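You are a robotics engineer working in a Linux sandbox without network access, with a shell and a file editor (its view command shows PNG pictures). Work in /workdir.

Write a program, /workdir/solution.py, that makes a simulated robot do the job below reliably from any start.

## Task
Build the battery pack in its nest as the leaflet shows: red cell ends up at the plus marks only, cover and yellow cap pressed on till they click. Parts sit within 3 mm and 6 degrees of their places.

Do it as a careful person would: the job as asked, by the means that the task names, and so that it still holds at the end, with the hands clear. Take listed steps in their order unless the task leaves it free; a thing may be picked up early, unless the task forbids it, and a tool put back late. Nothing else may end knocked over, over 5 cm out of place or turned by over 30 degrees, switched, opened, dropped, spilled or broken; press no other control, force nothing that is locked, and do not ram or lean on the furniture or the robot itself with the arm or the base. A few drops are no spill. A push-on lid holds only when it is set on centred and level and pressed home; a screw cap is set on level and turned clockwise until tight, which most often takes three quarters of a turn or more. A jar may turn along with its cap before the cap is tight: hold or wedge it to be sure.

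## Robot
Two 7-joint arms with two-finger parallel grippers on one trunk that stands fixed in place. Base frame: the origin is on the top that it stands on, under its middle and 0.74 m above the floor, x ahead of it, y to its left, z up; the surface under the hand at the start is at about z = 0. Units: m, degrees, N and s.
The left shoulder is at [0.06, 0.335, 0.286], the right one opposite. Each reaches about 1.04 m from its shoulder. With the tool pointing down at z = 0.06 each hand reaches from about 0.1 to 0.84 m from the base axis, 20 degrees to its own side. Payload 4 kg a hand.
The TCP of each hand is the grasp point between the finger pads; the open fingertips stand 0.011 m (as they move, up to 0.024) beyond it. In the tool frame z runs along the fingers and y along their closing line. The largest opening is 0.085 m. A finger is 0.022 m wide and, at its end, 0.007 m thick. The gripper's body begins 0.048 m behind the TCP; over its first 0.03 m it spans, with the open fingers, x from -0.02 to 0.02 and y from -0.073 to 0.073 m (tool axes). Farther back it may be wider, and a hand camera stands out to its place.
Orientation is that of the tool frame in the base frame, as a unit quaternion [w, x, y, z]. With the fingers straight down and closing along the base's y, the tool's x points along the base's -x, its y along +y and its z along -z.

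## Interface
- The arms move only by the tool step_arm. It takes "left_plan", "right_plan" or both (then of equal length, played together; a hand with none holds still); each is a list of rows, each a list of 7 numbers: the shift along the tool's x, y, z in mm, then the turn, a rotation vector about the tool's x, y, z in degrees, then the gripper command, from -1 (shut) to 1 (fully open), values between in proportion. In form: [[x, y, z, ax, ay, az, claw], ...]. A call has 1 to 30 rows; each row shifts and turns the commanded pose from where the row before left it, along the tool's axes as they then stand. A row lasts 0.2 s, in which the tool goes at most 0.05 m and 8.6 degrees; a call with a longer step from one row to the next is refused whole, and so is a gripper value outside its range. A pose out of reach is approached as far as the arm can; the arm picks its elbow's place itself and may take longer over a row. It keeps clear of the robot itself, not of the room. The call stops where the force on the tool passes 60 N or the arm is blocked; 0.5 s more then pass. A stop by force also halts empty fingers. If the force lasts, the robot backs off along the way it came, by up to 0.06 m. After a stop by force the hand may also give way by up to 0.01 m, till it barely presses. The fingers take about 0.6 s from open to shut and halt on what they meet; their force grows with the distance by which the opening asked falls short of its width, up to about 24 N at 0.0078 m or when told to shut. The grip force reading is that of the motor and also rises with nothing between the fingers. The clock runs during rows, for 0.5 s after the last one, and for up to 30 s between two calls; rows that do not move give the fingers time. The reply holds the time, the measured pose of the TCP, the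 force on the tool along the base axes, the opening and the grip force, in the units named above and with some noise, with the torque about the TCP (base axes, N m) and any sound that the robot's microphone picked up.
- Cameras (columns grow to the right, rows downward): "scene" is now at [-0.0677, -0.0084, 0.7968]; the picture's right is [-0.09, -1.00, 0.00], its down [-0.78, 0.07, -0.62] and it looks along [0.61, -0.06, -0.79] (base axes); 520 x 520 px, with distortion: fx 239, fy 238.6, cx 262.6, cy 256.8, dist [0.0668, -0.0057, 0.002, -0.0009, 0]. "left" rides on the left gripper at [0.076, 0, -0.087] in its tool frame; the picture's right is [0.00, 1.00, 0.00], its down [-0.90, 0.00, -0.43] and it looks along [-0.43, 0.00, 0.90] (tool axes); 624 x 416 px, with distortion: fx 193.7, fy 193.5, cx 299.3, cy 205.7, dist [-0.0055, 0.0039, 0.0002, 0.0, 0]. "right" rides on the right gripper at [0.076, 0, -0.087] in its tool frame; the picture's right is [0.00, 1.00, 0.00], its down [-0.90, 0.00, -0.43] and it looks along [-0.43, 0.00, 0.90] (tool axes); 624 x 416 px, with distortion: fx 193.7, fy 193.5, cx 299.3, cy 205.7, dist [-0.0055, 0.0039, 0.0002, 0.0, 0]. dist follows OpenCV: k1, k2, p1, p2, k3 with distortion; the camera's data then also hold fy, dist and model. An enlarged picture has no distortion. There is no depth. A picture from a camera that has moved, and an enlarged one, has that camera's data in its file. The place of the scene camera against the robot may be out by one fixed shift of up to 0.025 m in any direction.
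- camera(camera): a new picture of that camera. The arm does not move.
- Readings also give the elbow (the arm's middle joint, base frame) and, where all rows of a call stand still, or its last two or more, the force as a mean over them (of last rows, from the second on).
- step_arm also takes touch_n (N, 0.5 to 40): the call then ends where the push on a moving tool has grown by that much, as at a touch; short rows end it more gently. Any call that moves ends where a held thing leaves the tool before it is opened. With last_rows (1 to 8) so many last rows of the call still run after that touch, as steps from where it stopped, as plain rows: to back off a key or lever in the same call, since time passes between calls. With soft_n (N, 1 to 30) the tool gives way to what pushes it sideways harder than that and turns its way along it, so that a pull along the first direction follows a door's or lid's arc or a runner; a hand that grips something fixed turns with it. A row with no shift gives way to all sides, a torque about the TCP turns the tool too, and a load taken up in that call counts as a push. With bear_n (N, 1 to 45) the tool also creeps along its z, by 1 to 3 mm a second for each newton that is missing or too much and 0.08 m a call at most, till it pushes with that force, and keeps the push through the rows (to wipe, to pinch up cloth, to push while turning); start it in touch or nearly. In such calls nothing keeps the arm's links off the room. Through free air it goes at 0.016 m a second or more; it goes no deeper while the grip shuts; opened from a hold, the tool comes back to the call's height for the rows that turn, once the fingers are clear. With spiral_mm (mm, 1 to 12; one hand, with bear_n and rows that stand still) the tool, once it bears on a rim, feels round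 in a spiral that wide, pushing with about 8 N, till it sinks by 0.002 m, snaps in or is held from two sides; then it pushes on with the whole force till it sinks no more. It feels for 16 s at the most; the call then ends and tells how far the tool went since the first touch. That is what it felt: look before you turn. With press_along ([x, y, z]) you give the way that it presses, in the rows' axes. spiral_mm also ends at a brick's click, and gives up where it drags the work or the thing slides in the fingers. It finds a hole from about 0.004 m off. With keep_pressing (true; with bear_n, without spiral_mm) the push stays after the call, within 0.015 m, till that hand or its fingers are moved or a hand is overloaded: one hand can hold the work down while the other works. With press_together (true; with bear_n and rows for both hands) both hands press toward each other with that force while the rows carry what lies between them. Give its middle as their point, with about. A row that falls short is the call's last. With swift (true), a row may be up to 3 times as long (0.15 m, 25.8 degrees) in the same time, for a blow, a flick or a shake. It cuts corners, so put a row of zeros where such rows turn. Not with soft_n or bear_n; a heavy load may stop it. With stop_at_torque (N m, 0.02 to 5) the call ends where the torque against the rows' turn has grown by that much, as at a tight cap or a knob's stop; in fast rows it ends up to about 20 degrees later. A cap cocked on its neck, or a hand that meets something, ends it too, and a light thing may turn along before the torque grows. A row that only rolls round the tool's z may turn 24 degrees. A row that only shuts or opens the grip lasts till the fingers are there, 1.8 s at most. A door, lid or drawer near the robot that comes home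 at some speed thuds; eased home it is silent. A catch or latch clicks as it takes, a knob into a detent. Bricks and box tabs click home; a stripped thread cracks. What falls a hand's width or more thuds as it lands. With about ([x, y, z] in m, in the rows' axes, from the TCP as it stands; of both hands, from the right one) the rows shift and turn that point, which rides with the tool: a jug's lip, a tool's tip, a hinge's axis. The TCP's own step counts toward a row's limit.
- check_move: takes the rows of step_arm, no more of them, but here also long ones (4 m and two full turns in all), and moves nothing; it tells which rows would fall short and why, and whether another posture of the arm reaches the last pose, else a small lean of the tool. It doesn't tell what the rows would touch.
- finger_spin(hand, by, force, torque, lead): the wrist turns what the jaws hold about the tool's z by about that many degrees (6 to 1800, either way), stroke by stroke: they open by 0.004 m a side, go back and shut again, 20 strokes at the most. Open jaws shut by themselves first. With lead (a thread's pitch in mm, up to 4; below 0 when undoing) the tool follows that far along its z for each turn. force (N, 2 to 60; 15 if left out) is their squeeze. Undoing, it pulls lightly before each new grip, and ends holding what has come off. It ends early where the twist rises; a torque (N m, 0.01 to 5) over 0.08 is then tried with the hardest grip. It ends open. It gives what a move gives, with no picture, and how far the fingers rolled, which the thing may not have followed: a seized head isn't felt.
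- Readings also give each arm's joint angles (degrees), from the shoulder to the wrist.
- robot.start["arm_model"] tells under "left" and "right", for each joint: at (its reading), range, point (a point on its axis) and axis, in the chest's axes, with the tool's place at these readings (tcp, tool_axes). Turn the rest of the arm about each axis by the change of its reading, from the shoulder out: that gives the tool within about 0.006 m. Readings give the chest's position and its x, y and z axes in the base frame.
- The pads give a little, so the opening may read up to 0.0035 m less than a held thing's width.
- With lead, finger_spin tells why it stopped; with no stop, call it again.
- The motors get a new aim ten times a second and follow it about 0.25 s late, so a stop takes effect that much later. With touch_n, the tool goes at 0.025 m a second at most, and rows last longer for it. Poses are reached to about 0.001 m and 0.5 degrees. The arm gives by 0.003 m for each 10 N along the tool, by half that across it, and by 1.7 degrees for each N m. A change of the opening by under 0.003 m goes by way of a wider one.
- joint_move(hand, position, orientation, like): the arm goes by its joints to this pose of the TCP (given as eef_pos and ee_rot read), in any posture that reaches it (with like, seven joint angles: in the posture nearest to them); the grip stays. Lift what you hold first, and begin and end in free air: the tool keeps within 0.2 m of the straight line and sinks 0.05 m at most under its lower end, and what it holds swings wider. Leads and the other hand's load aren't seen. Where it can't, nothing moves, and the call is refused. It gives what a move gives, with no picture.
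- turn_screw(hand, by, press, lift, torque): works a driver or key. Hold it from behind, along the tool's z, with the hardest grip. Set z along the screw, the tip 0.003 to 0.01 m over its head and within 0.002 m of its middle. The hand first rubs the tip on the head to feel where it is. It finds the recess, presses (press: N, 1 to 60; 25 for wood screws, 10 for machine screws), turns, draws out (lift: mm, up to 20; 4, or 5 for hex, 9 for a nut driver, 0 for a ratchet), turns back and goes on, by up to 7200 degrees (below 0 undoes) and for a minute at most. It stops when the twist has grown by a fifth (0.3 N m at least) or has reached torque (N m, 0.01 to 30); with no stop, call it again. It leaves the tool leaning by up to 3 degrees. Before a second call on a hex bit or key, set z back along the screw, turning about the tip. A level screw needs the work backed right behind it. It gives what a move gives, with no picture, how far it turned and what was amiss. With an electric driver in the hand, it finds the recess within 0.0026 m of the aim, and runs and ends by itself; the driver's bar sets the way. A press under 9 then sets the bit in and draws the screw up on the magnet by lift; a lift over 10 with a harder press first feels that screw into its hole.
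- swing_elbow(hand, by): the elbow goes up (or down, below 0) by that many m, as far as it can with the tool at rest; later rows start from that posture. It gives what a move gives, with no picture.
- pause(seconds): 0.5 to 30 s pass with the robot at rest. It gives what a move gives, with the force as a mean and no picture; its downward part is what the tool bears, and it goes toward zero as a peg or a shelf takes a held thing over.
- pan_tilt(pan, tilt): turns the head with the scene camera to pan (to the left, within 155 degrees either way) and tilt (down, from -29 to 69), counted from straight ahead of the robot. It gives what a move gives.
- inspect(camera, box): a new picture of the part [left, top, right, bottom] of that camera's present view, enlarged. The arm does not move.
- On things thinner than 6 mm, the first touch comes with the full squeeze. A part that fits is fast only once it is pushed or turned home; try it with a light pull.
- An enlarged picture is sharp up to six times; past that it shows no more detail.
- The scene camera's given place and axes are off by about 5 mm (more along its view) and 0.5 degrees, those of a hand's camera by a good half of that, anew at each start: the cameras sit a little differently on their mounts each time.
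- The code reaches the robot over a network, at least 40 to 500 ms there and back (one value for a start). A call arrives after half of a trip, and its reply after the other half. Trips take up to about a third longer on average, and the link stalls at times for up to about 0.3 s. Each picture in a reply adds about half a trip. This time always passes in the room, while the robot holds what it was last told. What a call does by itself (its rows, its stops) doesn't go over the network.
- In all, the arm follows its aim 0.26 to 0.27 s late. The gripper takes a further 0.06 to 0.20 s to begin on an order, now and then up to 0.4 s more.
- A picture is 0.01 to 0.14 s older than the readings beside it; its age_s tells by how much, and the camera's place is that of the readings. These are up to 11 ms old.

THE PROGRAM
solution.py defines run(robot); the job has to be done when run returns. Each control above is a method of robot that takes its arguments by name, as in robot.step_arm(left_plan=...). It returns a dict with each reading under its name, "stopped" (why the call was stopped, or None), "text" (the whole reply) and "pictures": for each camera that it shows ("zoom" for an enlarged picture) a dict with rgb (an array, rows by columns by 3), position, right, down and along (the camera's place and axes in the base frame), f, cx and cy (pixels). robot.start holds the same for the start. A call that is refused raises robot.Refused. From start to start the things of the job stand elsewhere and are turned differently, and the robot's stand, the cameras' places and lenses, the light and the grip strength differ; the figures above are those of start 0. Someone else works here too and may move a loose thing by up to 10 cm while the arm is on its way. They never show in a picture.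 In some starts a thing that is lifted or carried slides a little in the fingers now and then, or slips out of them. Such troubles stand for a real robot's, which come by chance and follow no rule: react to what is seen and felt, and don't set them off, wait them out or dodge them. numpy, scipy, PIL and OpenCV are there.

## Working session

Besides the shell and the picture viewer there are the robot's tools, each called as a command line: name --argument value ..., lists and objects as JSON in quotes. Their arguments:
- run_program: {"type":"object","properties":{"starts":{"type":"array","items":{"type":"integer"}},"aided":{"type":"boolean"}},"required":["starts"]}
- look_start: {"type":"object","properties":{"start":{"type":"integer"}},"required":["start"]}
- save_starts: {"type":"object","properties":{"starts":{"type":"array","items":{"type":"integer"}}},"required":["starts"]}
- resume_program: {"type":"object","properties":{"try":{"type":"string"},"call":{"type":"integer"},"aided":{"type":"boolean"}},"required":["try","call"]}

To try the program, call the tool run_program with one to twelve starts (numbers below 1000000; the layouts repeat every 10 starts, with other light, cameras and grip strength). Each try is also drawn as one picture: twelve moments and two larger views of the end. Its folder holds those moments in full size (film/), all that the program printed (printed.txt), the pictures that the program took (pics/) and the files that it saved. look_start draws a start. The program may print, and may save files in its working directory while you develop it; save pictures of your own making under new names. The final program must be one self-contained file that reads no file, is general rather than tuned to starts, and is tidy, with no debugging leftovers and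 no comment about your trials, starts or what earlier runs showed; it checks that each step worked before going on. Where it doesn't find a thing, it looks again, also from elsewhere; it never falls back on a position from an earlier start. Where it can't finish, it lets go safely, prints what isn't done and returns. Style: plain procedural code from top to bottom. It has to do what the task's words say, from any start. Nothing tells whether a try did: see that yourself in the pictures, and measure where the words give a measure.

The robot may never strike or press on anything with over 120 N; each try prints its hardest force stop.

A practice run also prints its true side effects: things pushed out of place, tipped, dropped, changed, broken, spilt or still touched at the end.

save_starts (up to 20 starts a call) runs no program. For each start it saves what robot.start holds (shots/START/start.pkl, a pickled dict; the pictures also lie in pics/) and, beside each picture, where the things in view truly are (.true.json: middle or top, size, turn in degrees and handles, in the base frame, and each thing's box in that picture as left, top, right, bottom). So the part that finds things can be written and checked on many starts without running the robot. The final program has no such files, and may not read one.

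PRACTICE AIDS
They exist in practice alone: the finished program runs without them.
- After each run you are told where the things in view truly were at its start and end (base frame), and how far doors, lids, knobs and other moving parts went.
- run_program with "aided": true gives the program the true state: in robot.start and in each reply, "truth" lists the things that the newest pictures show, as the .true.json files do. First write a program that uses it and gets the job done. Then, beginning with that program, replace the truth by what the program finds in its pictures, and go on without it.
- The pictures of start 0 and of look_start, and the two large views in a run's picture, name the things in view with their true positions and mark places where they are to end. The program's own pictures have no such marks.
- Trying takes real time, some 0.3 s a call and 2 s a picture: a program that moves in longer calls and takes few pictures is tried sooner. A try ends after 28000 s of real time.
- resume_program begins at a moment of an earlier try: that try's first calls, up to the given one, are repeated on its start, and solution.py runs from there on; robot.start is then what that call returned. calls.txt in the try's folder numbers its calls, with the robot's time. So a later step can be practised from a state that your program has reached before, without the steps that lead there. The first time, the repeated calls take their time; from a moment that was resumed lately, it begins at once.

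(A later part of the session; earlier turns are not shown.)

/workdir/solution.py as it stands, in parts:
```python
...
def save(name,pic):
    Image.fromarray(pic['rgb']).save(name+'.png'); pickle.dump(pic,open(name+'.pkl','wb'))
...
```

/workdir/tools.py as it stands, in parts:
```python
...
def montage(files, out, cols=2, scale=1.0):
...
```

```bash
cd /workdir; cat fitdims.py; cat fd2.py; cat solution.py | tail -40; ls runs
```

```text
from tools import *
def box(u,v,z0,z1,cu=0,cv=0,ch=0):
    if ch==0: xy=[(a*u/2,b*v/2) for a in(-1,1) for b in(-1,1)]
    else: xy=[(a*(u/2-c),b*(v/2-d)) for a in(-1,1) for b in(-1,1) for c,d in((ch,0),(0,ch))]
    return np.array([(x+cu,y+cv,z) for x,y in xy for z in (z0,z1+1e-6)])
def disc(d,z0,z1,cu=0,cv=0,n=24):
    a=np.arange(n)*2*np.pi/n
    return np.array([(cu+d/2*np.cos(t),cv+d/2*np.sin(t),z) for t in a for z in (z0,z1+1e-6)])
def chan(rgb,k):
    r,g,b=cv2.split(cv2.GaussianBlur(rgb.astype(np.float32),(0,0),1.0))
    return {'light':(r+g+b)/3,'dark':-(r+g+b)/3,'red':r-g,'green':g-np.maximum(r,b),'warm':r-b,'noblue':-b,'g':g,'-g':-g,'gb':g-b,'r':r,'-r':-r}[k]
def mm(p):
    p=dict(p); p['position']=p['position']*1000; p['ch']={}; return p
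def world(V,x):
    a=np.radians(x[2]); R=np.array([[np.cos(a),-np.sin(a),0],[np.sin(a),np.cos(a),0],[0,0,1]])
    return V@R.T+[x[0],x[1],0]
def measure(p,W,k,rng,occ=()):
    uv=tproj(p,W); idx=cv2.convexHull(uv.astype(np.float32),returnPoints=False)[:,0]
    A=[];B=[];Tt=[]
    for a,b in zip(idx,np.roll(idx,-1)):
        L=np.linalg.norm(uv[a]-uv[b])
        if L<1.5: continue
        n=max(1,int(L/8))
        for t in (np.arange(n)+.5)/n: A.append(a);B.append(b);Tt.append(t)
    if not A: return None
    A=np.array(A);B=np.array(B);Tt=np.array(Tt)[:,None]
    q=tproj(p,W[A]*(1-Tt)+W[B]*Tt); d=uv[B]-uv[A]; d/=np.linalg.norm(d,axis=1)[:,None]; n=np.c_[d[:,1],-d[:,0]]
    n*=np.sign(((q-uv.mean(0))*n).sum(1))[:,None]
    sc=p['f']/((W.mean(0)-p['position'])@p['along']); r=max(2,int(rng*sc))
    s=np.arange(-r-2,r+2.1,1.0); X=(q[:,None]+n[:,None]*s[None,:,None]).astype(np.float32)
    if k not in p['ch']: p['ch'][k]=chan(p['rgb'],k)
    pr=cv2.remap(p['ch'][k],X[...,0],X[...,1],cv2.INTER_LINEAR); g=(pr[:,:-2]-pr[:,2:])/2
    j=g[:,1:-1].argmax(1)+1; i=np.arange(len(j)); a,b,c=g[i,j-1],g[i,j],g[i,j+1]
    ok=(b>=a)&(b>=c)&(b>1.5)&(X.min((1,2))>1)&(X[...,0].max(1)<622)&(X[...,1].max(1)<412)
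    for O in occ:
        h=cv2.convexHull(tproj(p,O).astype(np.float32)); ok&=np.array([cv2.pointPolygonTest(h,tuple(map(float,t)),True)<-3 for t in q])
    off=s[j+1]+0.5*(a-c)/np.minimum(a-2*b+c,-1e-6)
    return A[ok],B[ok],Tt[ok],(q+n*off[:,None])[ok],n[ok],sc
def fit(pics,model,x0,dims,out,rngs=(2.5,1.5,1,0.7),camf=None,ncam=0,cam0=None):
    names=list(dims); x=np.r_[x0,[dims[k] for k in names],np.zeros(ncam) if cam0 is None else cam0]; xs=x.copy(); nd=len(names)
    def get(x):
        items,occ=model(**dict(zip(names,x[3:3+nd])))
        return [(world(V,x),k) for V,k in items],[world(V,x) for V in occ],[camf(p,x[3+nd:]) for p in pics] if camf else pics
    for rng in rngs:
        items,occ,cams=get(x); M=[]
        for pi,p in enumerate(cams):
            for ii,(W,k) in enumerate(items):
                m=measure(p,W,k,rng,[o for o in occ if o.shape!=W.shape or abs(o-W).max()>1e-6])
                if m is not None and len(m[0]): M.append((pi,ii,m))
        def res(x):
            items,_,cams=get(x); o=[(x-xs)*0.02]
            for pi,ii,(A,B,T,q,n,sc) in M:
                W=items[ii][0]; o.append(((tproj(cams[pi],W[A]*(1-T)+W[B]*T)-q)*n).sum(1)/sc)
            return np.concatenate(o)
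        r=least_squares(res,x,loss='cauchy',f_scale=rng/5,max_nfev=12); x=r.x
    print(out,x[:3].round(2),{k:round(float(v),2) for k,v in zip(names,x[3:])},'mad',np.median(abs(r.fun)).round(3),len(r.fun))
    items,occ,cams=get(x); ims=[]
    for p in cams:
        im=np.ascontiguousarray(p['rgb'].copy())
        for W,k in items: cv2.polylines(im,[(cv2.convexHull(tproj(p,W).astype(np.float32))*16).astype(np.int32)],True,(255,0,255),1,cv2.LINE_AA,4)
        ims.append(im)
    montage(ims[:9],'tmp/%s.png'%out,3)
    return x
OFF={'left':np.array([-0.85,0.2,-0.2]),'right':np.array([0.97,0.35,0.1])}
def camf(p,c):
    h=p['hand']; m=c[:6] if h=='left' else c[6:12]; q=dict(p); C=np.stack([p['right'],p['down'],p['along']],1)
    q['position']=p['position']-OFF[h]+C@C0.T@m[:3]; q['right'],q['down'],q['along']=(C@Rot.from_rotvec(np.radians(m[3:])).as_matrix()).T
    return q
def L(f,h):
    p=mm(load(f)); p['hand']=h; return p
if __name__=='__main__':
    pics=[L(f,'left' if 'left' in f else 'right') for f in sorted(glob.glob('runs/008_start0/left*.pkl')+glob.glob('runs/008_start0/right*.pkl'))]
    pics=[L('runs/009_start0/nest_%d.pkl'%k,'left') for k in range(3)]+pics
    def nest(z,sq,pl,pw,mv,wu,wv,wz,tu,tv,tc,tz,pitch):
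        it=[]
        for k in range(5):
            u=(k-2)*pitch
            it.append((box(sq,sq,z,z,u,mv),'red' if k%2==0 else 'light'))
            it.append((box(pl,pw,z,z,u,mv),'g' if k%2==0 else 'dark'))
            if k%2==0: it.append((box(pw,pl,z,z,u,mv),'g'))
        w=box(wu,wv,z,wz); it.append((w,'warm')); it.append((box(tu,tv,z,tz,tc,0,1),'red'))
        return it,[w]
    x=fit(pics,nest,[425,-50,90],dict(z=8.1,sq=18,pl=12,pw=2.6,mv=-46,wu=126,wv=69,wz=18,tu=13,tv=48,tc=74,tz=12.8,pitch=21.5),'nest',rngs=(1.2,1,.7,.5),camf=camf,cam0=[-3.855,0.977,0.978,0.306,-0.073,-0.337,0.836,-1.436,-2.239,0.029,-0.144,0.15])
    print(x[-12:]); np.save('tmp/cam.npy',x[-12:])
from fitdims import *
cam=np.load('tmp/cam.npy')
def P(n,h,ys):
    fs=['runs/009_start0/%s_%d.pkl'%(n,k) for k in range(3)]+['runs/006_start0/%s_%d_%d.pkl'%(n,y,k) for y in ys for k in (0,1)]
    return [camf(L(f,h),cam) for f in fs]
def shell(z,d,pv,u1,v1,u2,v2,z2):
    it=[(disc(d,z,z,(i-2)*21.5,s*pv),'dark') for i in range(5) for s in(-1,1)]
    a=box(u1,v1,z2,z); b=box(u2,v2,0,z2)
    return it+[(a,'noblue'),(b,'noblue')],[b] if 0 else []
def shell2(z,d,pv):
    return [(disc(d,z,z,(i-2)*21.5,s*pv),'dark') for i in range(5) for s in(-1,1)],[]
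def shell3(u1,v1,z,u2,v2,z2):
    a=box(u1,v1,z2,z); b=box(u2,v2,0,z2)
    return [(a,'noblue'),(b,'noblue')],[a,b]
S=P('shell','right',(0,))
fit(S,shell2,[387,-227,84],dict(z=23.5,d=20.5,pv=12.5),'shell')
fit(S,shell3,[387,-227,84],dict(u1=107,v1=50,z=24,u2=113,v2=56,z2=19),'shell3',rngs=(1.2,1,.7))
def frame(z,d,pv,u,v,h):
    return [(disc(d,z,z,(i-2)*21.5,s*pv),'dark') for i in range(5) for s in(-1,1)]+[(box(u,v,0,h),'warm')],[]
fit(P('frame','right',(0,-90)),frame,[355,-433,55],dict(z=12,d=16,pv=12.5,u=108,v=50,h=16),'frame')
def board(u,v,t,su,sv,cu,cv,cc,h,pd,pc,ph,ku):
    c=np.r_[box(cu,cv,t,h-2,cc,0,1.5),box(cu-3,cv-3,h,h,cc,0,1)]; p=np.r_[disc(pd,t,ph-2,pc),disc(pd-3,ph,ph,pc)]
    return [(box(u,v,0,t),'green'),(c,'r'),(p,'r'),(box(12,10,t,t+1.5,ku),'-g')]+[(box(7,3.2,t,t+.2,s,k*9.3),'red') for s in(-43,-10.75,32.25) for k in(-1,1)],[c,p]
fit(P('board','left',(0,90)),board,[400,163,76],dict(u=104,v=49,t=1.6,su=4.3,sv=15,cu=16,cv=32,cc=-26.9,h=22,pd=6.5,pc=43,ph=11,ku=10),'board')
def plate(u,v,z): return [(box(u,v,4,z,0,0,1.7),'warm')],[]
fit(P('plates','left',(0,90)),plate,[524,86,86],dict(u=17,v=45,z=5),'pn')
fit(P('plates','left',(0,90)),plate,[528,138,86],dict(u=39,v=45,z=5),'pw')
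def cover(u,v,h,w1,v1,c1,z1,w2,v2,c2):
    return [(box(u,v,0,h),'noblue'),(box(w1,v1,z1,z1,c1),'dark'),(box(w2,v2,h,h,c2),'dark')],[]
fit(P('cover','left',(0,90)),cover,[391.5,315.5,85],dict(u=113,v=56,h=69.5,w1=20,v1=36,c1=-25.5,z1=73,w2=19.5,v2=30,c2=43),'cover',rngs=(4,2.5,1.5,1,.7))
def cap(u,v,h): return [(np.r_[box(u,v,0,h-1),box(u-2,v-2,h,h)],'warm')],[]
fit(P('cap','right',(0,)),cap,[560.5,-456,72],dict(u=28.5,v=44.5,h=11),'cap',rngs=(4,2.5,1.5,1,.7))
def button(u,v,h,ch,eu,ev,ez):
    a=np.r_[box(u,v,4,h-3),box(u-ch,v-ch,h,h)]; b=box(eu,ev,4,ez)
    return [(a,'red'),(b,'red')],[a,b]
fit(P('spring','left',(0,90)),button,[538.5,289,86],dict(u=15,v=25,h=26,ch=3,eu=12,ev=36,ez=6.5),'button',rngs=(3,2.5,1.5,1,.7))
def spring(d,h): return [(disc(d,4,h),'dark')],[]
fit(P('spring','left',(0,90)),spring,[535.5,249,86],dict(d=10.4,h=18),'spring',rngs=(2,1.5,1,.7))
def cell(d,z): return [(disc(d,z,z,u,v),'red') for u,v in((84,23),(0,23),(-84,23),(42,-23),(-42,-23),(-84,-23))],[]
fit(P('cells','right',(0,)),cell,[485,-300,90],dict(d=15.5,z=71),'cell')
        if r['stopped']: print('STOP',r['stopped']); break
    p2,R2=pose(hand)
    print(hand,'->',np.round(p,4),'err',np.round((p2-p)*1000,1),np.round(np.degrees(Rot.from_matrix(R2@R.T).as_rotvec()),2),'F',r[hand+'_wrist_force'],'w',r[hand+'_gripper_width'],r[hand+'_joint angles'],r['clock'])
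    return r
def save(name,pic):
    Image.fromarray(pic['rgb']).save(name+'.png'); pickle.dump(pic,open(name+'.pkl','wb'))
def proj(pic,P):
    d=np.asarray(P,float)-pic['position']; z=d@pic['along']
    return np.stack([pic['cx']+pic['f']*(d@pic['right'])/z, pic['cy']+pic['f']*(d@pic['down'])/z],-1)
def campose(hand):
    p,R=pose(hand)
    return dict(position=p+R@[0.076,0,-0.087],right=R@[0,1,0],down=R@[-0.9026,0,-0.4305],along=R@[-0.4305,0,0.9026],f=193.7,cx=299.3,cy=205.7)
def zoom(robot,hand,P,half,name=None):
    c=campose(hand); u,v=proj(c,P); d=(np.array(P)-c['position'])@c['along']
    h=max(half*c['f']/d,34.7); w=1.5*h
    u=np.clip(u,w,624-w); v=np.clip(v,h,416-h)
    r=robot.inspect(camera=hand,box=[int(round(u-w)),int(round(v-h)),int(round(u+w)),int(round(v+h))])
    pic=r['pictures']['zoom']; pic['tcp']=pose(hand)
    if name: save(name,pic)
    return pic
def quat(R):
    q=Rot.from_matrix(R).as_quat(); return [float(q[3]),float(q[0]),float(q[1]),float(q[2])]
def show(hand,tag=''):
    p,R=pose(hand); r=S['r']
    print(tag,np.round(p*1000,1),np.round(np.degrees(Rot.from_matrix(R@DOWN).as_euler('xyz')),2),r[hand+'_wrist_force'],r[hand+'_gripper_width'],r[hand+'_finger_force'],r['clock'])
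CMD={}
def path(hand,p1,R1,fr,g):
    p0,R0=CMD[hand]; rv=Rot.from_matrix(R0.T@R1).as_rotvec(); rows=[]; R=R0; f0=0
    for f in fr:
        d=f-f0; f0=f
        rows.append([float(v) for v in [*(R.T@(p1-p0)*d*1000),*np.degrees(rv*d),g]]); R=R@Rot.from_rotvec(rv*d).as_matrix()
    CMD[hand]=(p1,R1)
    return rows
def run(robot):
    S['r']=robot.start
    for hand,sg in (('left',1),('right',-1)):
        S['r']=robot.joint_move(hand=hand,position=[0.42,0.24*sg,0.33],orientation=quat(rz(180)@DOWN),like=[20,25,0,85,0,70,-20])
        print(S['r'][hand+'_joint angles'],S['r']['clock'])
    for hand in ('left','right'):
        pic=robot.inspect(camera=hand,box=[120,0,480,240])['pictures']['zoom']; pic['tcp']=pose(hand); save(hand,pic)
002_start0
003_start0
004_start0
005_start0
006_start0
007_start0
008_start0
009_start0
010_start0
010_start1
010_start2
010_start3
010_start4
010_start5
010_start6
010_start7
010_start8
010_start9
```

```bash
cd /workdir; python -c "
from tools import *
montage(['runs/010_start%d/%s.png'%(k,h) for k in (0,3,9) for h in ('left','right')],'tmp/m.png',2)
"; ls start0 start0/pics; cat shots/0/pics/*left*.true.json | head -60
```

```text
start0:
pics

start0/pics:
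000_left.json
000_left.png
000_right.json
000_right.png
000_scene.json
000_scene.png
{"time_s": 0.0, "things": [{"name": "pack shell", "centre": [0.387, -0.227, 0.012], "size": [0.113, 0.056, 0.024], "yaw": 84.0, "tilt": 0, "foot_top_z": [0.0, 0.024], "box": [51, 105, 139, 146]}, {"name": "pack cell", "centre": [0.462, -0.216, 0.039], "size": [0.018, 0.018, 0.065], "yaw": 90.0, "tilt": 0, "foot_top_z": [0.006, 0.071], "box": [85, 164, 121, 181]}, {"name": "pack cell", "centre": [0.462, -0.3, 0.039], "size": [0.018, 0.018, 0.065], "yaw": 90.0, "tilt": 0, "foot_top_z": [0.006, 0.071], "box": [34, 164, 75, 181]}, {"name": "pack cell", "centre": [0.462, -0.258, 0.039], "size": [0.018, 0.018, 0.065], "yaw": 90.0, "tilt": 180, "foot_top_z": [0.006, 0.071], "box": [59, 164, 98, 181]}, {"name": "pack cell", "centre": [0.462, -0.342, 0.039], "size": [0.018, 0.018, 0.065], "yaw": 90.0, "tilt": 180, "foot_top_z": [0.006, 0.071], "box": [7, 164, 53, 181]}, {"name": "pack cell", "centre": [0.462, -0.384, 0.039], "size": [0.018, 0.018, 0.065], "yaw": 90.0, "tilt": 0, "foot_top_z": [0.006, 0.071], "box": [-20, 163, 29, 180]}, {"name": "pack cell", "centre": [0.508, -0.258, 0.039], "size": [0.018, 0.018, 0.065], "yaw": 90.0, "tilt": 0, "foot_top_z": [0.006, 0.071], "box": [74, 187, 109, 206]}, {"name": "pack cell", "centre": [0.508, -0.216, 0.039], "size": [0.018, 0.018, 0.065], "yaw": 90.0, "tilt": 180, "foot_top_z": [0.006, 0.071], "box": [98, 187, 130, 206]}, {"name": "pack cell", "centre": [0.508, -0.3, 0.039], "size": [0.018, 0.018, 0.065], "yaw": 90.0, "tilt": 180, "foot_top_z": [0.006, 0.071], "box": [49, 187, 88, 206]}, {"name": "pack cell", "centre": [0.508, -0.342, 0.039], "size": [0.018, 0.018, 0.065], "yaw": 90.0, "tilt": 0, "foot_top_z": [0.006, 0.071], "box": [25, 187, 66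, 205]}, {"name": "pack cell", "centre": [0.508, -0.384, 0.039], "size": [0.018, 0.018, 0.065], "yaw": 90.0, "tilt": 0, "foot_top_z": [0.006, 0.071], "box": [-1, 186, 44, 205]}, {"name": "cell frame", "centre": [0.355, -0.433, 0.008], "size": [0.108, 0.05, 0.016], "yaw": 55.0, "tilt": 0, "foot_top_z": [0.0, 0.016], "box": [-29, 89, 14, 136]}, {"name": "narrow bus plate", "centre": [0.524, 0.086, 0.012], "size": [0.017, 0.045, 0.016], "yaw": 86.0, "tilt": 0, "foot_top_z": [0.004, 0.02], "box": [272, 186, 281, 206]}, {"name": "wide bus plate", "centre": [0.528, 0.138, 0.012], "size": [0.039, 0.045, 0.016], "yaw": 86.0, "tilt": 0, "foot_top_z": [0.004, 0.02], "box": [291, 187, 311, 208]}, {"name": "wide bus plate", "centre": [0.532, 0.198, 0.012], "size": [0.039, 0.045, 0.016], "yaw": 86.0, "tilt": 0, "foot_top_z": [0.004, 0.02], "box": [319, 189, 340, 210]}, {"name": "protection board", "centre": [0.4, 0.163, 0.011], "size": [0.104, 0.049, 0.022], "yaw": 76.0, "tilt": 0, "foot_top_z": [0.0, 0.022], "box": [285, 112, 345, 154]}]}
```

View /workdir/tmp/m.png

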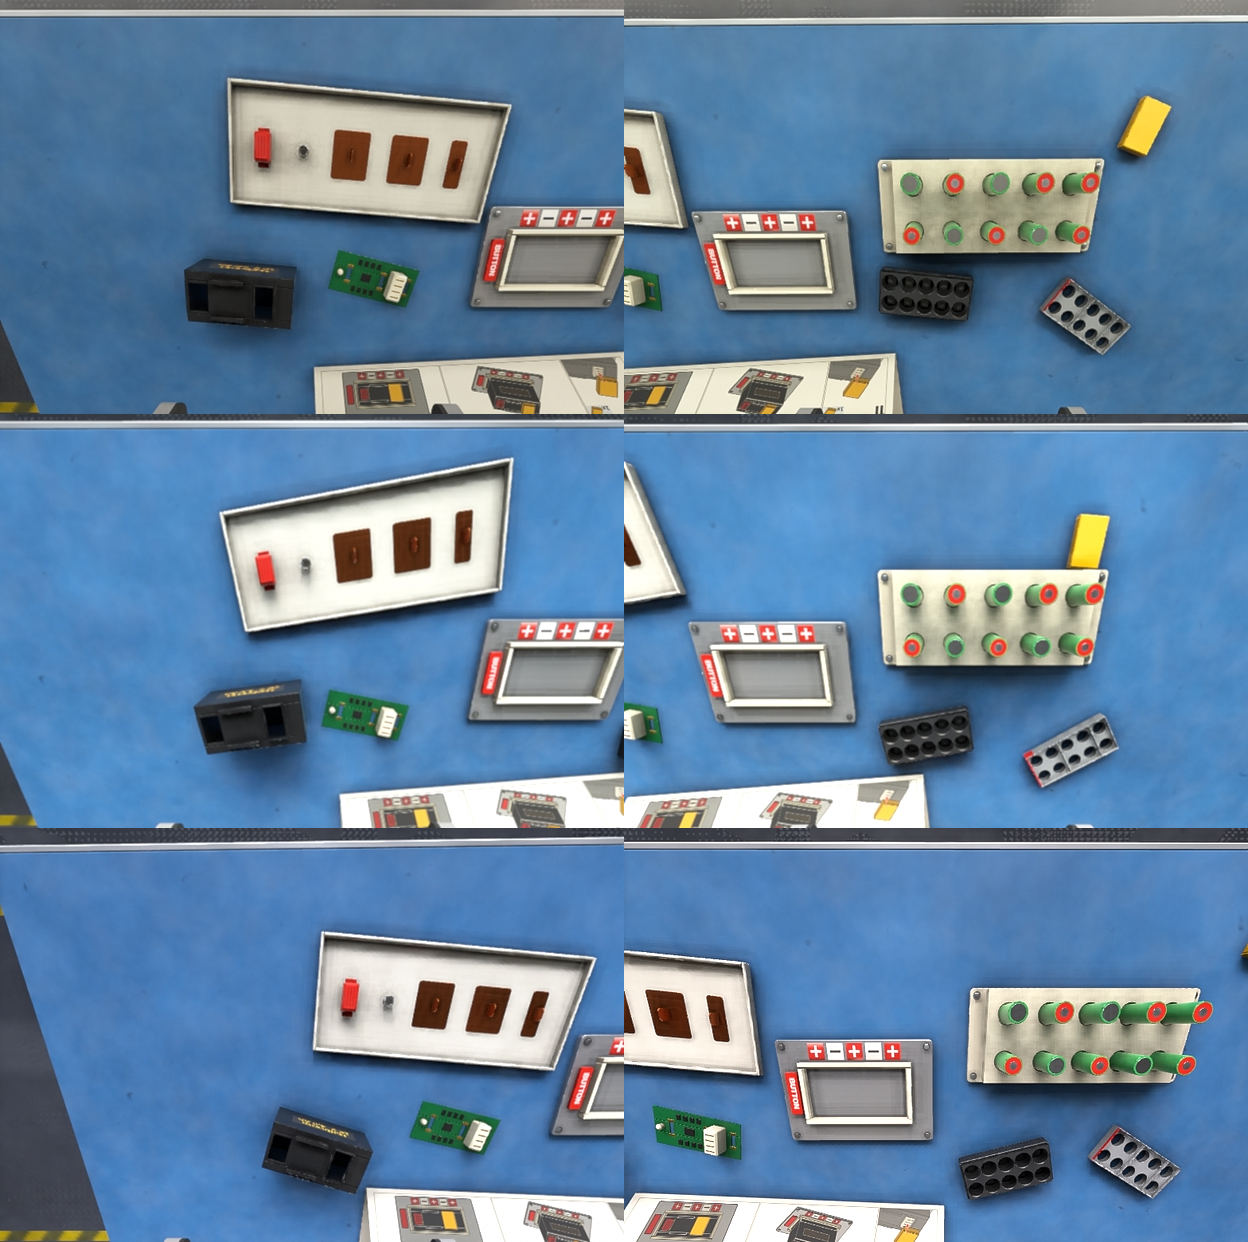

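```bash
cd /workdir; mkdir -p src; cat > src/motion.py <<'EOF'
import cv2
import numpy as np
from scipy import ndimage
from scipy.optimize import least_squares
from scipy.spatial.transform import Rotation

DOWN = np.diag([-1.0, 1.0, -1.0])
UP = np.array([0.0, 0.0, 1.0])

now = {}        # the latest readings
aim = {}        # hand -> commanded position and orientation
jaws = {}       # hand -> commanded opening


def turn(axis, degrees):
    return Rotation.from_euler(axis, degrees, degrees=True).as_matrix()


def upright(yaw):
    return turn('z', yaw) @ DOWN


def tcp(hand):
    w, x, y, z = now[hand + '_ee_rot']
    return np.array(now[hand + '_eef_pos']) * 1000, Rotation.from_quat([x, y, z, w]).as_matrix()


def opening(hand):
    return now[hand + '_gripper_width'] * 1000


def force(hand):
    return np.array(now[hand + '_wrist_force'])


def tip_length(width):
    """How far the fingertips stand beyond the TCP at this opening."""
    return np.sqrt(57.5 ** 2 - (width / 2 - 5.5) ** 2) - 33.0


def angle_between(a, b):
    return np.degrees(Rotation.from_matrix(a.T @ b).magnitude())


def move(robot, hand, targets, width=None, step=30.0, rest=2, **options):
    """Go through the poses on straight lines. Returns why the arm stopped, or None."""
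    if width is not None:
        jaws[hand] = width
    claw = float(np.clip(jaws[hand] / 42.6 - 1, -1, 1))
    p, R = aim[hand]
    rows = []
    for goal, goal_R in targets:
        p0, R0 = p, R
        spin = Rotation.from_matrix(R0.T @ goal_R).as_rotvec()
        n = int(max(1, np.ceil(np.linalg.norm(goal - p0) / step), np.ceil(np.degrees(np.linalg.norm(spin)) / 8)))
        for k in range(1, n + 1):
            shift = np.round(R.T @ (p0 + (goal - p0) * k / n - p), 1)
            rest_turn = R.T @ R0 @ Rotation.from_rotvec(spin * k / n).as_matrix()
            twist = np.round(Rotation.from_matrix(rest_turn).as_rotvec(degrees=True), 1)
            rows.append([*map(float, shift), *map(float, twist), claw])
            p, R = p + R @ shift, R @ Rotation.from_rotvec(twist, degrees=True).as_matrix()
    rows += [[0.0] * 6 + [claw]] * rest
    for first in range(0, len(rows), 30):
        now.update(robot.step_arm(**{hand + '_plan': rows[first:first + 30]}, **options))
        if now['stopped']:
            aim[hand] = tcp(hand)
            return now['stopped']
    aim[hand] = p, R
    return None


def reach(robot, hand, p, R, within=0.3, **options):
    """Move to a pose in free air and take out what error is left."""
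    stopped = move(robot, hand, [(p, R)], **options)
    for _ in range(3):
        at, at_R = tcp(hand)
        if stopped or (np.linalg.norm(at - p) < within and angle_between(at_R, R) < within):
            break
        aim[hand] = at, at_R
        stopped = move(robot, hand, [(p, R)])
    return stopped


def set_jaws(robot, hand, width):
    move(robot, hand, [], width=width, rest=3)
    return opening(hand)
EOF
cat > src/dev0.py <<'EOF'

import pickle
from PIL import Image
C0=Rotation.from_euler('xyz',[-25.5,0,90],degrees=True).as_matrix()
def A(*a): return np.array(a,float)
def show(hand,tag='',text=False):
    p,R=tcp(hand)
    print(tag,np.round(p,1),'d',np.round(p-aim[hand][0],1),np.round(Rotation.from_matrix(R@DOWN).as_euler('xyz',degrees=True),1),'F',force(hand),'w %.1f'%opening(hand),now[hand+'_finger_force'],'t',now['clock'],now['stopped'] or '',[l for l in now['text'].split('\n') if 'sound' in l.lower() or 'click' in l.lower()])
    if text: print(now['text'][:600])
def shot(robot,hand,P,half,name):
    p,R=tcp(hand); d=(R@C0).T@(np.array(P,float)-p-R@[76.4,0,-86.6]); u,v=299.3+193.7*d[0]/d[2],205.7+193.7*d[1]/d[2]
    h=min(207,max(half*193.7/d[2],34.7)); w=1.5*h
    u=np.clip(u,w,624-w); v=np.clip(v,h,416-h)
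    pic=robot.inspect(camera=hand,box=[int(round(u-w)),int(round(v-h)),int(round(u+w)),int(round(v+h))])['pictures']['zoom']
    pic['tcp']=(p,R); pic['hand']=hand; pic['w']=opening(hand)
    Image.fromarray(pic['rgb']).save(name+'.png'); pickle.dump(pic,open(name+'.pkl','wb'))
def begin(robot,home=True):
    now.update(robot.start)
    for hand,sg in (('left',1),('right',-1)):
        if home:
            x,y,z,w=Rotation.from_matrix(upright(180)).as_quat()
            now.update(robot.joint_move(hand=hand,position=[0.42,0.3*sg,0.3],orientation=[float(w),float(x),float(y),float(z)],like=[20,25,0,85,0,70,-20]))
        aim[hand]=tcp(hand); jaws[hand]=85
NEST=A(425.09,-50.05,0)
def N(u,v,z): return NEST+[-v,u,z]
def travel(robot,hand,p,R,z=170,width=None):
    p0,R0=aim[hand]
    w=[(A(p0[0],p0[1],max(z,p0[2])),R0)]
    if angle_between(R0,R)>150: w.append((A(*(p0[:2]+p[:2])/2,z),upright(180)))
    w+=[(A(p[0],p[1],z),R)]
    s=move(robot,hand,w,rest=0)
    s=s or reach(robot,hand,p,R,width=width)
    if s: print('travel stop',s)
def pick(robot,hand,name,x,y,psi,ztip,w,wopen,ztop,z=170):
    R=upright(psi); zt=ztip+tip_length(w)
    travel(robot,hand,A(x,y,ztop+tip_length(wopen)+25),R,z,wopen); shot(robot,hand,A(x,y,ztop),45,name+'_a')
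    reach(robot,hand,A(x,y,ztop+tip_length(wopen)+3),R)
    move(robot,hand,[(A(x,y,zt),R)],step=4,touch_n=5); show(hand,name+' down')
    set_jaws(robot,hand,0); show(hand,' shut')
    move(robot,hand,[(A(x,y,zt+50),R)],step=15,rest=3); show(hand,' up'); shot(robot,hand,A(x,y,ztop+50),45,name+'_h')
    return zt
def put(robot,hand,name,P,psi,zabove,zend,wopen,f=6,z=170,look=True):
    R=upright(psi)
    travel(robot,hand,A(P[0],P[1],zabove+8),R,z)
    reach(robot,hand,A(P[0],P[1],zabove),R); show(hand,name+' above')
    if look: shot(robot,hand,A(P[0],P[1],zabove-35),45,name+'_b')
    move(robot,hand,[(A(P[0],P[1],zend),R)],step=3,touch_n=f); show(hand,' in')
    if wopen is None: return
    set_jaws(robot,hand,wopen); show(hand,' open')
    move(robot,hand,[(A(P[0],P[1],zabove+20),R)],step=15)
    if look: shot(robot,hand,A(P[0],P[1],zabove-40),60,name+'_c')
EOF
cat > src/t1.py <<'EOF'
def run(robot):
    begin(robot); h='right'
    # tip length by touch
    for w in (0,20,50,85):
        travel(robot,h,A(590,-200,35),upright(180),z=150 if w==0 else 35,width=w)
        move(robot,h,[(A(590,-200,5),upright(180))],step=1,touch_n=2); show(h,'tip %d %.1f'%(w,tip_length(w)),w==0)
    zt=pick(robot,h,'shell',387.2,-226.9,263.9,13,55.8,64,24)
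    put(robot,h,'shell',N(0,0,0),270,zt+22,zt+2,64)
    k=0
    for (x,y),(u,v) in zip([(462,-216),(508,-258),(462,-300),(508,-342),(462,-384),(508,-384)],[(43,12.5),(43,-12.5),(0,12.5),(0,-12.5),(-43,12.5),(-43,-12.5)]):
        zt=pick(robot,h,'cell%d'%k,x,y,180,58,18,28,71)
        put(robot,h,'cell%d'%k,N(u,v,0),180,zt+30,zt-2,26,look=k<2); k+=1
EOF
cat src/motion.py src/dev0.py src/t1.py > solution.py
```

```text
(no output)
```

run_program --starts '[0]'

```text
start 0: the program ran to its end; ended at 356 s after 207 calls; force stops 0; side effects: none; picture: runs/011_start0/film.png
truly, at the start (base frame, m): pack shell middle [0.387, -0.227, 0.012], turned 84.0 degrees; pack cell middle [0.462, -0.216, 0.039], turned 90.0 degrees; pack cell middle [0.462, -0.3, 0.039], turned 90.0 degrees; pack cell middle [0.462, -0.258, 0.039], turned 90.0 degrees; pack cell middle [0.462, -0.342, 0.039], turned 90.0 degrees; pack cell middle [0.462, -0.384, 0.039], turned 90.0 degrees; pack cell middle [0.508, -0.258, 0.039], turned 90.0 degrees; pack cell middle [0.508, -0.216, 0.039], turned 90.0 degrees; pack cell middle [0.508, -0.3, 0.039], turned 90.0 degrees; pack cell middle [0.508, -0.342, 0.039], turned 90.0 degrees; pack cell middle [0.508, -0.384, 0.039], turned 90.0 degrees; cell frame middle [0.355, -0.433, 0.008], turned 55.0 degrees; narrow bus plate middle [0.524, 0.086, 0.012], turned 86.0 degrees; wide bus plate middle [0.528, 0.138, 0.012], turned 86.0 degrees; wide bus plate middle [0.532, 0.198, 0.012], turned 86.0 degrees; protection board middle [0.4, 0.163, 0.011], turned 76.0 degrees
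truly, at the end (base frame, m): pack shell middle [0.425, -0.049, 0.02], turned 90.0 degrees; pack cell middle [0.413, -0.007, 0.044], turned 90.0 degrees; pack cell middle [0.413, -0.049, 0.044], turned 90.0 degrees; pack cell middle [0.462, -0.258, 0.039], turned 90.0 degrees; pack cell middle [0.462, -0.342, 0.039], turned 90.0 degrees; pack cell middle [0.413, -0.093, 0.044], turned 90.0 degrees; pack cell middle [0.438, -0.007, 0.044], turned 89.0 degrees; pack cell middle [0.508, -0.216, 0.039], turned 90.0 degrees; pack cell middle [0.508, -0.3, 0.039], turned 90.0 degrees; pack cell middle [0.438, -0.05, 0.044], turned 90.0 degrees; pack cell middle [0.437, -0.093, 0.044], turned 90.0 degrees; cell frame middle [0.355, -0.433, 0.008], turned 55.0 degrees; narrow bus plate middle [0.524, 0.086, 0.012], turned 86.0 degrees; wide bus plate middle [0.528, 0.138, 0.012], turned 86.0 degrees; wide bus plate middle [0.532, 0.198, 0.012], turned 86.0 degrees; protection board middle [0.4, 0.163, 0.011], turned 76.0 degrees
 83.2] d [-0.  -0.   0.8] [ 1.000e-01 -3.000e-01  1.798e+02] F [ 0.  -0.5  0.6] w 18.5 23.9 t 250.6  []
 up [ 508.1 -341.9  132. ] d [ 0.1  0.1 -0.4] [ 1.000e-01 -3.000e-01  1.798e+02] F [0.5 0.1 0. ] w 18.5 23.8 t 252.8  []
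cell3 above [437.9 -49.6 112.5] d [0.3 0.5 0.1] [  0.2   0.2 179.8] F [-0.6  0.2  0. ] w 18.5 23.9 t 268.1  []
 in [438.4 -49.4  88.2] d [0. 0. 0.] [  0.2   0.2 179.7] F [ 0.2 -0.3  0.9] w 18.5 23.9 t 271.0 stopped in row 11 (right hand): the force on the tool changed by as much as was asked; the commanded pose now lies on the row's line, as far along as the tool got []
 open [438.3 -50.3  88.3] d [-0.1 -0.9  0.1] [  0.2   0.2 179.7] F [ 0.1  0.3 -0.1] w 26.0 0.1 t 272.6  []
cell4 down [ 461.1 -384.1   82.1] d [-0.9 -0.1 -0.3] [ 1.000e-01 -1.000e-01 -1.798e+02] F [0.1 0.7 0. ] w 27.6 0.1 t 290.4  []
 shut [ 461.2 -384.2   82.3] d [-0.8 -0.2 -0.1] [ 1.000e-01 -1.000e-01 -1.798e+02] F [-0.4 -0.9  0.3] w 18.3 23.8 t 292.0  []
 up [ 461.3 -383.9  132.3] d [-0.7  0.1 -0.1] [ 1.000e-01 -1.000e-01 -1.798e+02] F [ 0.6 -0.2  0.2] w 18.3 23.5 t 294.2  []
cell4 above [412.3 -93.  112.3] d [-0.3  0.1 -0.1] [ 1.000e-01 -1.000e-01 -1.798e+02] F [ 0.6  0.2 -0.8] w 18.3 24.2 t 309.4  []
 in [412.9 -92.6  87.2] d [0. 0. 0.] [ 1.000e-01 -1.000e-01 -1.798e+02] F [-1.   0.   0.6] w 18.3 24.3 t 312.5 stopped in row 11 (right hand): the force on the tool changed by as much as was asked; the commanded pose now lies on the row's line, as far along as the tool got []
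 open [412.9 -92.6  87.2] d [0. 0. 0.] [ 1.000e-01 -1.000e-01 -1.798e+02] F [-0.3  0.3 -1.3] w 26.1 0.0 t 314.0  []
cell5 down [ 508.2 -384.6   83.5] d [ 0.2 -0.6  1.1] [1.000e-01 0.000e+00 1.798e+02] F [ 0.3 -0.5  0.3] w 27.5 0.1 t 333.2  []
 shut [ 508.3 -384.6   83.6] d [ 0.3 -0.6  1.2] [1.000e-01 0.000e+00 1.798e+02] F [ 0.1 -0.3  0.2] w 18.5 23.9 t 334.8  []
 up [ 508.7 -384.6  132.7] d [ 0.7 -0.6  0.3] [1.000e-01 0.000e+00 1.798e+02] F [0.6 0.6 0. ] w 18.5 23.6 t 337.0  []
cell5 above [437.7 -93.6 112.2] d [ 0.1 -0.5 -0.2] [-1.000e-01  1.000e-01  1.798e+02] F [ 0.4 -0.6 -1. ] w 18.5 23.4 t 349.2  []
 in [438.3 -93.1  88.2] d [0. 0. 0.] [-1.000e-01  1.000e-01  1.798e+02] F [-0.4 -0.1 -0.4] w 18.5 23.8 t 352.1 stopped in row 11 (right hand): the force on the tool changed by as much as was asked; the commanded pose now lies on the row's line, as far along as the tool got []
 open [437.9 -93.1  88.1] d [-0.4  0.  -0.1] [-1.000e-01  0.000e+00 -1.797e+02] F [-0.4 -0.3 -1.1] w 26.0 0.0 t 353.8  []
```

```bash
cd /workdir; head -c 5200 runs/011_start0/printed.txt | cut -c1-420; python -c "
from tools import *
d='runs/011_start0/'
montage([d+n+'.png' for n in ('shell_a','shell_h','shell_b','shell_c','cell0_a','cell0_h','cell0_b','cell1_c')],'tmp/m.png',2)
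"
```

```text
tip 0 24.2 [ 590.2 -200.1   23.9] d [0. 0. 0.] [2.000e-01 1.000e-01 1.799e+02] F [ 0.  -0.2  1. ] w 0.0 19.8 t 28.6 stopped in row 13 (right hand): the force on the tool changed by as much as was asked; the commanded pose now lies on the row's line, as far along as the tool got []
clock: 28.6
left_eef_pos: [0.4203, 0.2998, 0.3002]
left_ee_rot: [-0.001, 1.0, 0.0, 0.0]
left_wrist_force: [0.1, 0.4, 0.6]
left_ft_torque: [0.01, -0.01, -0.02]
left_gripper_width: 0.0855
left_finger_force: 0.0
left_joint angles: [0.6, 8.5, -4.8, 98.6, 0.8, 72.9, -5.5]
left_elbow: [0.1236, 0.336, 0.7049]
right_eef_pos: [0.5902, -0.2001, 0.0239]
right_ee_rot: [0.002, 1.0, -0.001, 0.001]
right_wrist_force: [0.0, -0.2, 1.0]
right_ft_torque: [0.01, -0.04, 0.01]
right_gripper_width: 0.0
right_finger_force: 19.8
right_joint angles: [13.0, 50.2, -1.2, 84.8, 1.6, 45.0, -15.0]
right_elbow: [0.3759, -0.26
tip 20 24.3 [ 590.4 -199.8   24.2] d [0. 0. 0.] [ 2.000e-01  1.000e-01 -1.795e+02] F [-0.3 -0.4  0.2] w 19.8 0.1 t 39.0 stopped in row 14 (right hand): the force on the tool changed by as much as was asked; the commanded pose now lies on the row's line, as far along as the tool got []
tip 50 21.1 [ 589.6 -199.    21.3] d [0. 0. 0.] [-3.000e-01  1.000e-01  1.799e+02] F [0.4 0.8 0.1] w 49.9 0.0 t 50.2 stopped in row 17 (right hand): the force on the tool changed by as much as was asked; the commanded pose now lies on the row's line, as far along as the tool got []
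tip 85 11.0 [ 589.9 -199.9   11.2] d [0. 0. 0.] [ 1.0e-01 -3.0e-01  1.8e+02] F [0.1 0.1 0.3] w 84.5 0.0 t 63.1 stopped in row 26 (right hand): the force on the tool changed by as much as was asked; the commanded pose now lies on the row's line, as far along as the tool got []
shell down [ 387.2 -226.9   33.5] d [-0.   0.   0.5] [  0.1   0.1 -96.3] F [0.4 0.6 0.9] w 64.3 0.0 t 81.7  []
 shut [ 387.5 -226.9   33.8] d [0.3 0.  0.8] [  0.2   0.1 -96.3] F [ 0.7  0.3 -0.2] w 55.6 24.2 t 83.3  []
 up [ 386.8 -226.6   83.4] d [-0.4  0.3  0.4] [  0.2   0.1 -96.3] F [ 0.3  0.1 -1.2] w 55.6 23.6 t 85.5  []
shell above [425.3 -50.2  54.9] d [ 0.2 -0.2 -0.1] [  0.    0.  -90.2] F [-0.1  1.2 -0.3] w 55.6 24.0 t 99.3  []
 in [425.  -49.7  41.9] d [0. 0. 0.] [  0.    0.  -90.2] F [-0.9 -0.5  0.7] w 55.6 23.5 t 102.0 stopped in row 7 (right hand): the force on the tool changed by as much as was asked; the commanded pose now lies on the row's line, as far along as the tool got []
 open [425.1 -49.7  41.8] d [ 0.1  0.  -0.1] [  0.    0.  -90.2] F [0.  0.3 0.4] w 64.0 0.0 t 103.7  []
cell0 down [ 462.5 -216.    83.1] d [0.5 0.  0.7] [-2.000e-01  1.000e-01 -1.798e+02] F [-0.5  0.3  1.4] w 28.1 0.0 t 123.9  []
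 shut [ 462.5 -216.    83.3] d [0.5 0.  0.9] [-1.000e-01  1.000e-01 -1.798e+02] F [0.1 0.7 0.2] w 18.2 24.1 t 125.7  []
 up [ 462.8 -216.3  132.7] d [ 0.8 -0.3  0.3] [-2.000e-01  1.000e-01 -1.798e+02] F [ 0.6 -0.6  0.1] w 18.2 24.2 t 127.8  []
cell0 above [413.   -6.2 112.5] d [0.4 0.9 0.1] [  -0.    -0.2 -179.7] F [-0.5  0.  -0.1] w 18.2 23.6 t 142.5  []
 in [413.   -6.6  88.4] d [0. 0. 0.] [ 1.000e-01 -2.000e-01 -1.797e+02] F [ 0.4 -1.1 -0.2] w 18.2 24.3 t 146.1 stopped in row 11 (right hand): the force on the tool changed by as much as was asked; the commanded pose now lies on the row's line, as far along as the tool got []
 open [413.   -6.6  88.3] d [ 0.   0.  -0.1] [ 1.000e-01 -2.000e-01 -1.797e+02] F [ 0.4 -0.7 -0.2] w 25.8 0.0 t 147.7  []
cell1 down [ 508.7 -259.3   82.6] d [ 0.7 -1.3  0.2] [-0.000e+00 -1.000e-01 -1.798e+02] F [ 0.6  0.  -0.2] w 27.6 0.0 t 167.0  []
 shut [ 508.8 -259.2   82.8] d [ 0.8 -1.2  0.4] [-0.000e+00 -1.000e-01 -1.798e+02] F [-0.1  0.   0.7] w 18.3 23.3 t 168.8  []
 up [ 507.9 -258.7  133.2] d [-0.1 -0.7  0.8] [-0.000e+00 -1.000e-01 -1.798e+02] F [ 0.6 -0.5 -0.7] w 18.3 23.6 t 171.0  []
cell1 above [438.1  -7.6 112.6] d [ 0.5 -0.5  0.2] [ 0.000e+00 -1.000e-01  1.797e+02] F [ 1.1 -0.3 -0.2] w 18.3 23.8 t 186.2  []
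 in [437.9  -6.7  87.4] d [0. 0. 0.] [ 0.000e+00 -1.000e-01  1.797e+02] F [ 0.  -0.8  1.7] w 18.3 23.6 t 189.7 stopped in row 11 (right hand): the force on the tool changed by as much as was asked; the commanded pose now lies on the row's line, as far along as the tool got []
 open [437.9  -6.7  87.4] d [0. 0. 0.] [ 0.000e+00 -1.000e-01  1.797e+02] F [ 0.3  0.9 -0.2] w 26.1 0.1 t 191.4  []
cell2 down [ 461.9 -299.9   82.8] d [-0.1  0.1  0.4] [-1.000e-01  1.000e-01 -1.799e+02] F [-0.5  0.4  0.4] w 28.1 0.0 t 209.6  []
 shut [ 461.9 -299.9   82.9] d [-0.1  0.1  0.5] [-1.000e-01  2.000e-01 -1.799e+02] F [ 0.7 -0.4  0.2] w 18.1 23.4 t 211.2  []
 up [ 462.5 -300.1  132.2] d [ 0.5 -0.1 -0.2] [-1.000e-01  1.000e-01 -1.799e+02] F [-0.7  0.8 -0.4] w 18.1 24.2 t 213.3  []
cell2 above [412.4 -49.5 112.5] d [-0.2  0.5  0.1] [-3.000e-01  1.000e-01 -1.797e+02] F [ 0.1 -0.4 -1.1] w 18.1 24.0 t 225.5  []
 in [413.1 -49.2  87.9] d [0. 0. 0.] [  -0.3    0.2 -179.7] F [-0.6 -1.5  0.5] w 18.1 23.5 t 228.3 stopped in row 10 (right hand): the force on the tool changed by as much as was asked; the commanded pose now lies on the row's line, as far along as the tool got []
 open [412.8 -49.2  88.1] d [-0.3  0.   0.2] [-3.000e-01 -1.000e-01 -1.798e+02] F [ 0.7  0.7 -0.5] w 25.8 0
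```

View /workdir/tmp/m.png

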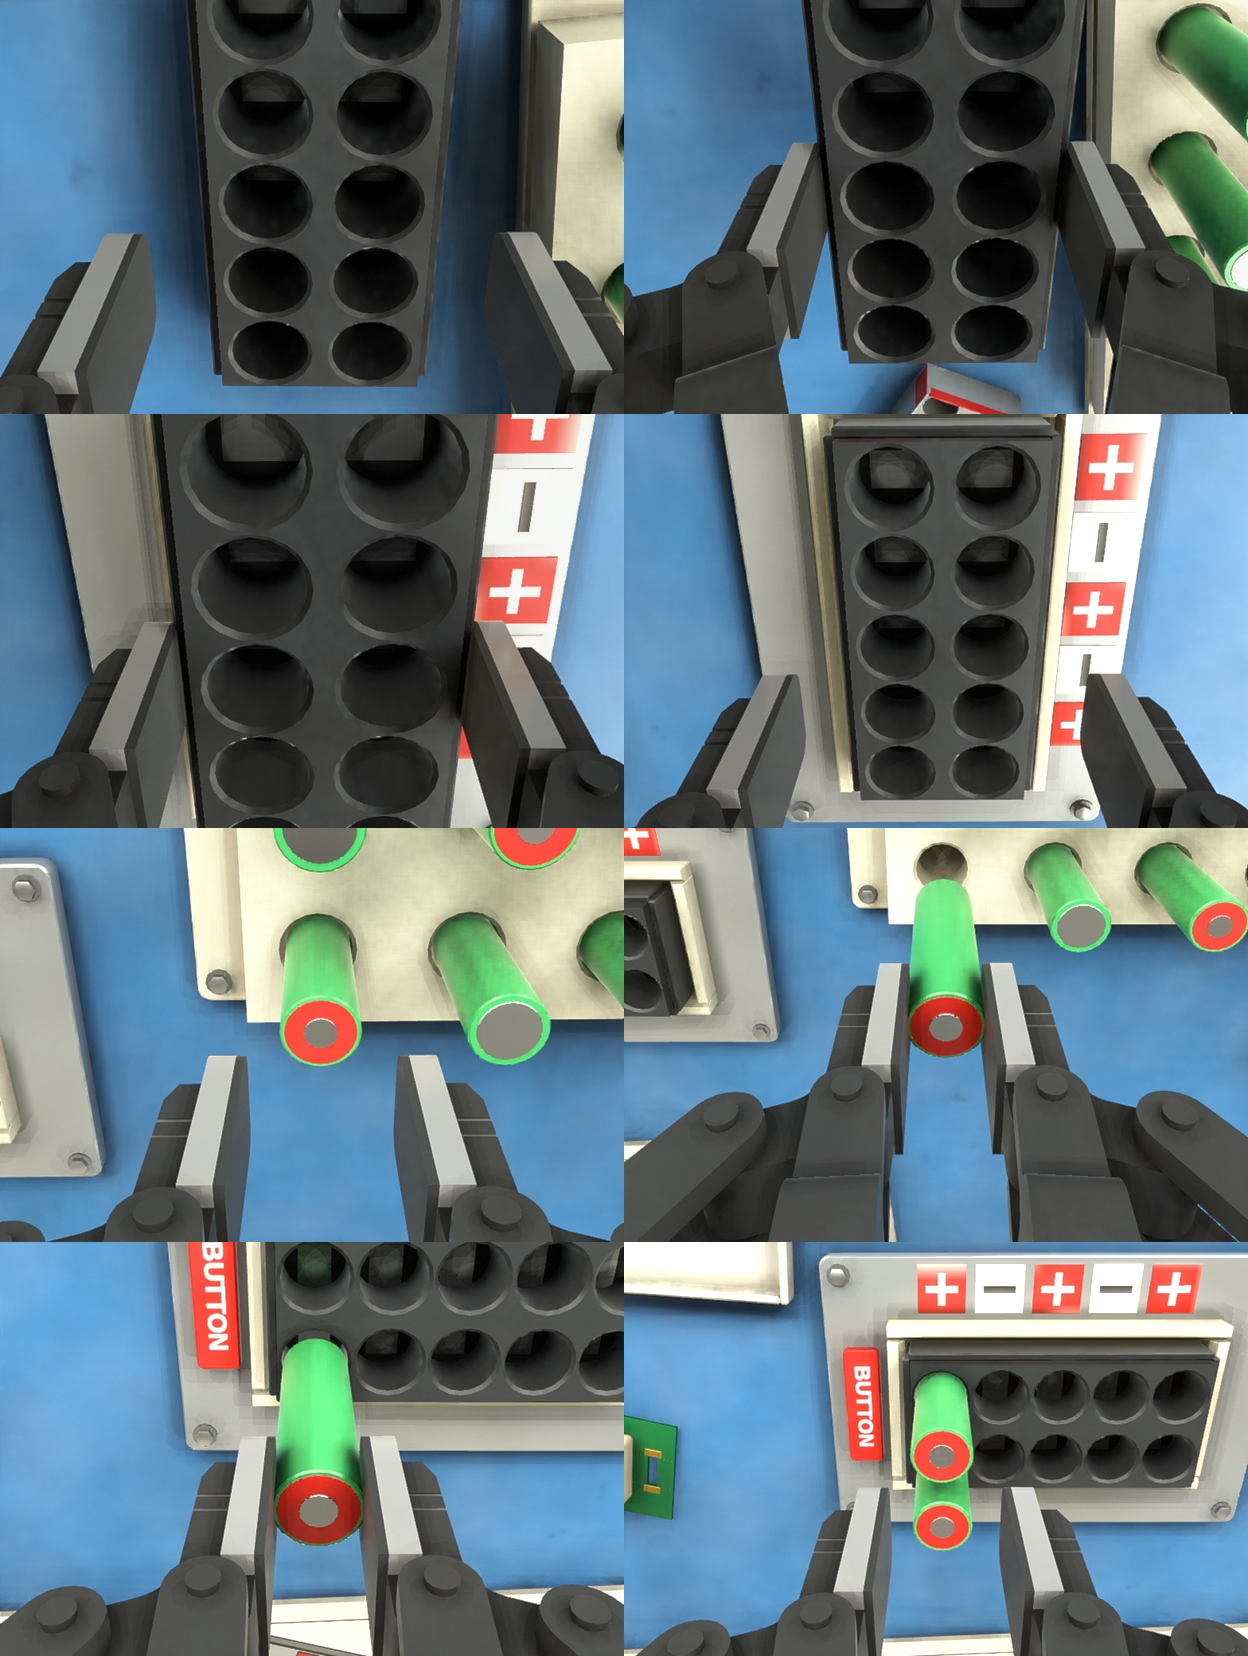

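```bash
cd /workdir; tail -2 runs/011_start0/calls.txt | cut -c1-200; python - <<'EOF'
s=open('src/dev0.py').read()
s=s.replace("import pickle\n","import pickle\nnp.set_printoptions(suppress=True,precision=2,linewidth=200)\n")
s=s.replace("now['stopped'] or '',","(now['stopped'] or '')[:16],").replace("'d',np.round(p-aim[hand][0],1),","")
open('src/dev0.py','w').write(s)
EOF
cat > src/t2.py <<'EOF'
def run(robot):
    begin(robot,False); h='right'; jaws[h]=26
    k=6
    for (x,y),(u,v) in zip([(462,-258),(462,-342),(508,-216),(508,-300)],[(21.5,12.5),(21.5,-12.5),(-21.5,12.5),(-21.5,-12.5)]):
        zt=pick(robot,h,'cell%d'%k,x,y,180,60,18,28,71)
        put(robot,h,'cell%d'%k,N(u,v,0),180,zt+30,zt+17.7,24,look=k>7); k+=1
    zt=pick(robot,h,'frame',355.1,-433.35,235.45,3,50,62,16)
    put(robot,h,'frame',N(0,0,0),270,zt+80,zt+60,60)
    travel(robot,h,A(420,-350,200),upright(180),200)
    h='left'
    for n,x,y,u in (('pn',523.7,85.5,-43),('pw1',527.6,137.4,-10.75),('pw2',532,198,32.25)):
        zt=pick(robot,h,n,x,y,175.8,10.5,2,12,20)
        put(robot,h,n,N(u,0,0),180,zt+84,zt+68,8,f=4)
    a=np.radians(76.25)
    zt=pick(robot,h,'board',399.8-26*np.cos(a),162.4-26*np.sin(a),76.25,6,32,44,22)
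    put(robot,h,'board',N(-26,0,0),90,zt+98,zt+76,42,f=4)
EOF
cat src/motion.py src/dev0.py src/t2.py > solution.py
```

```text
206 353.8 s step_arm
207 355.6 s step_arm
```

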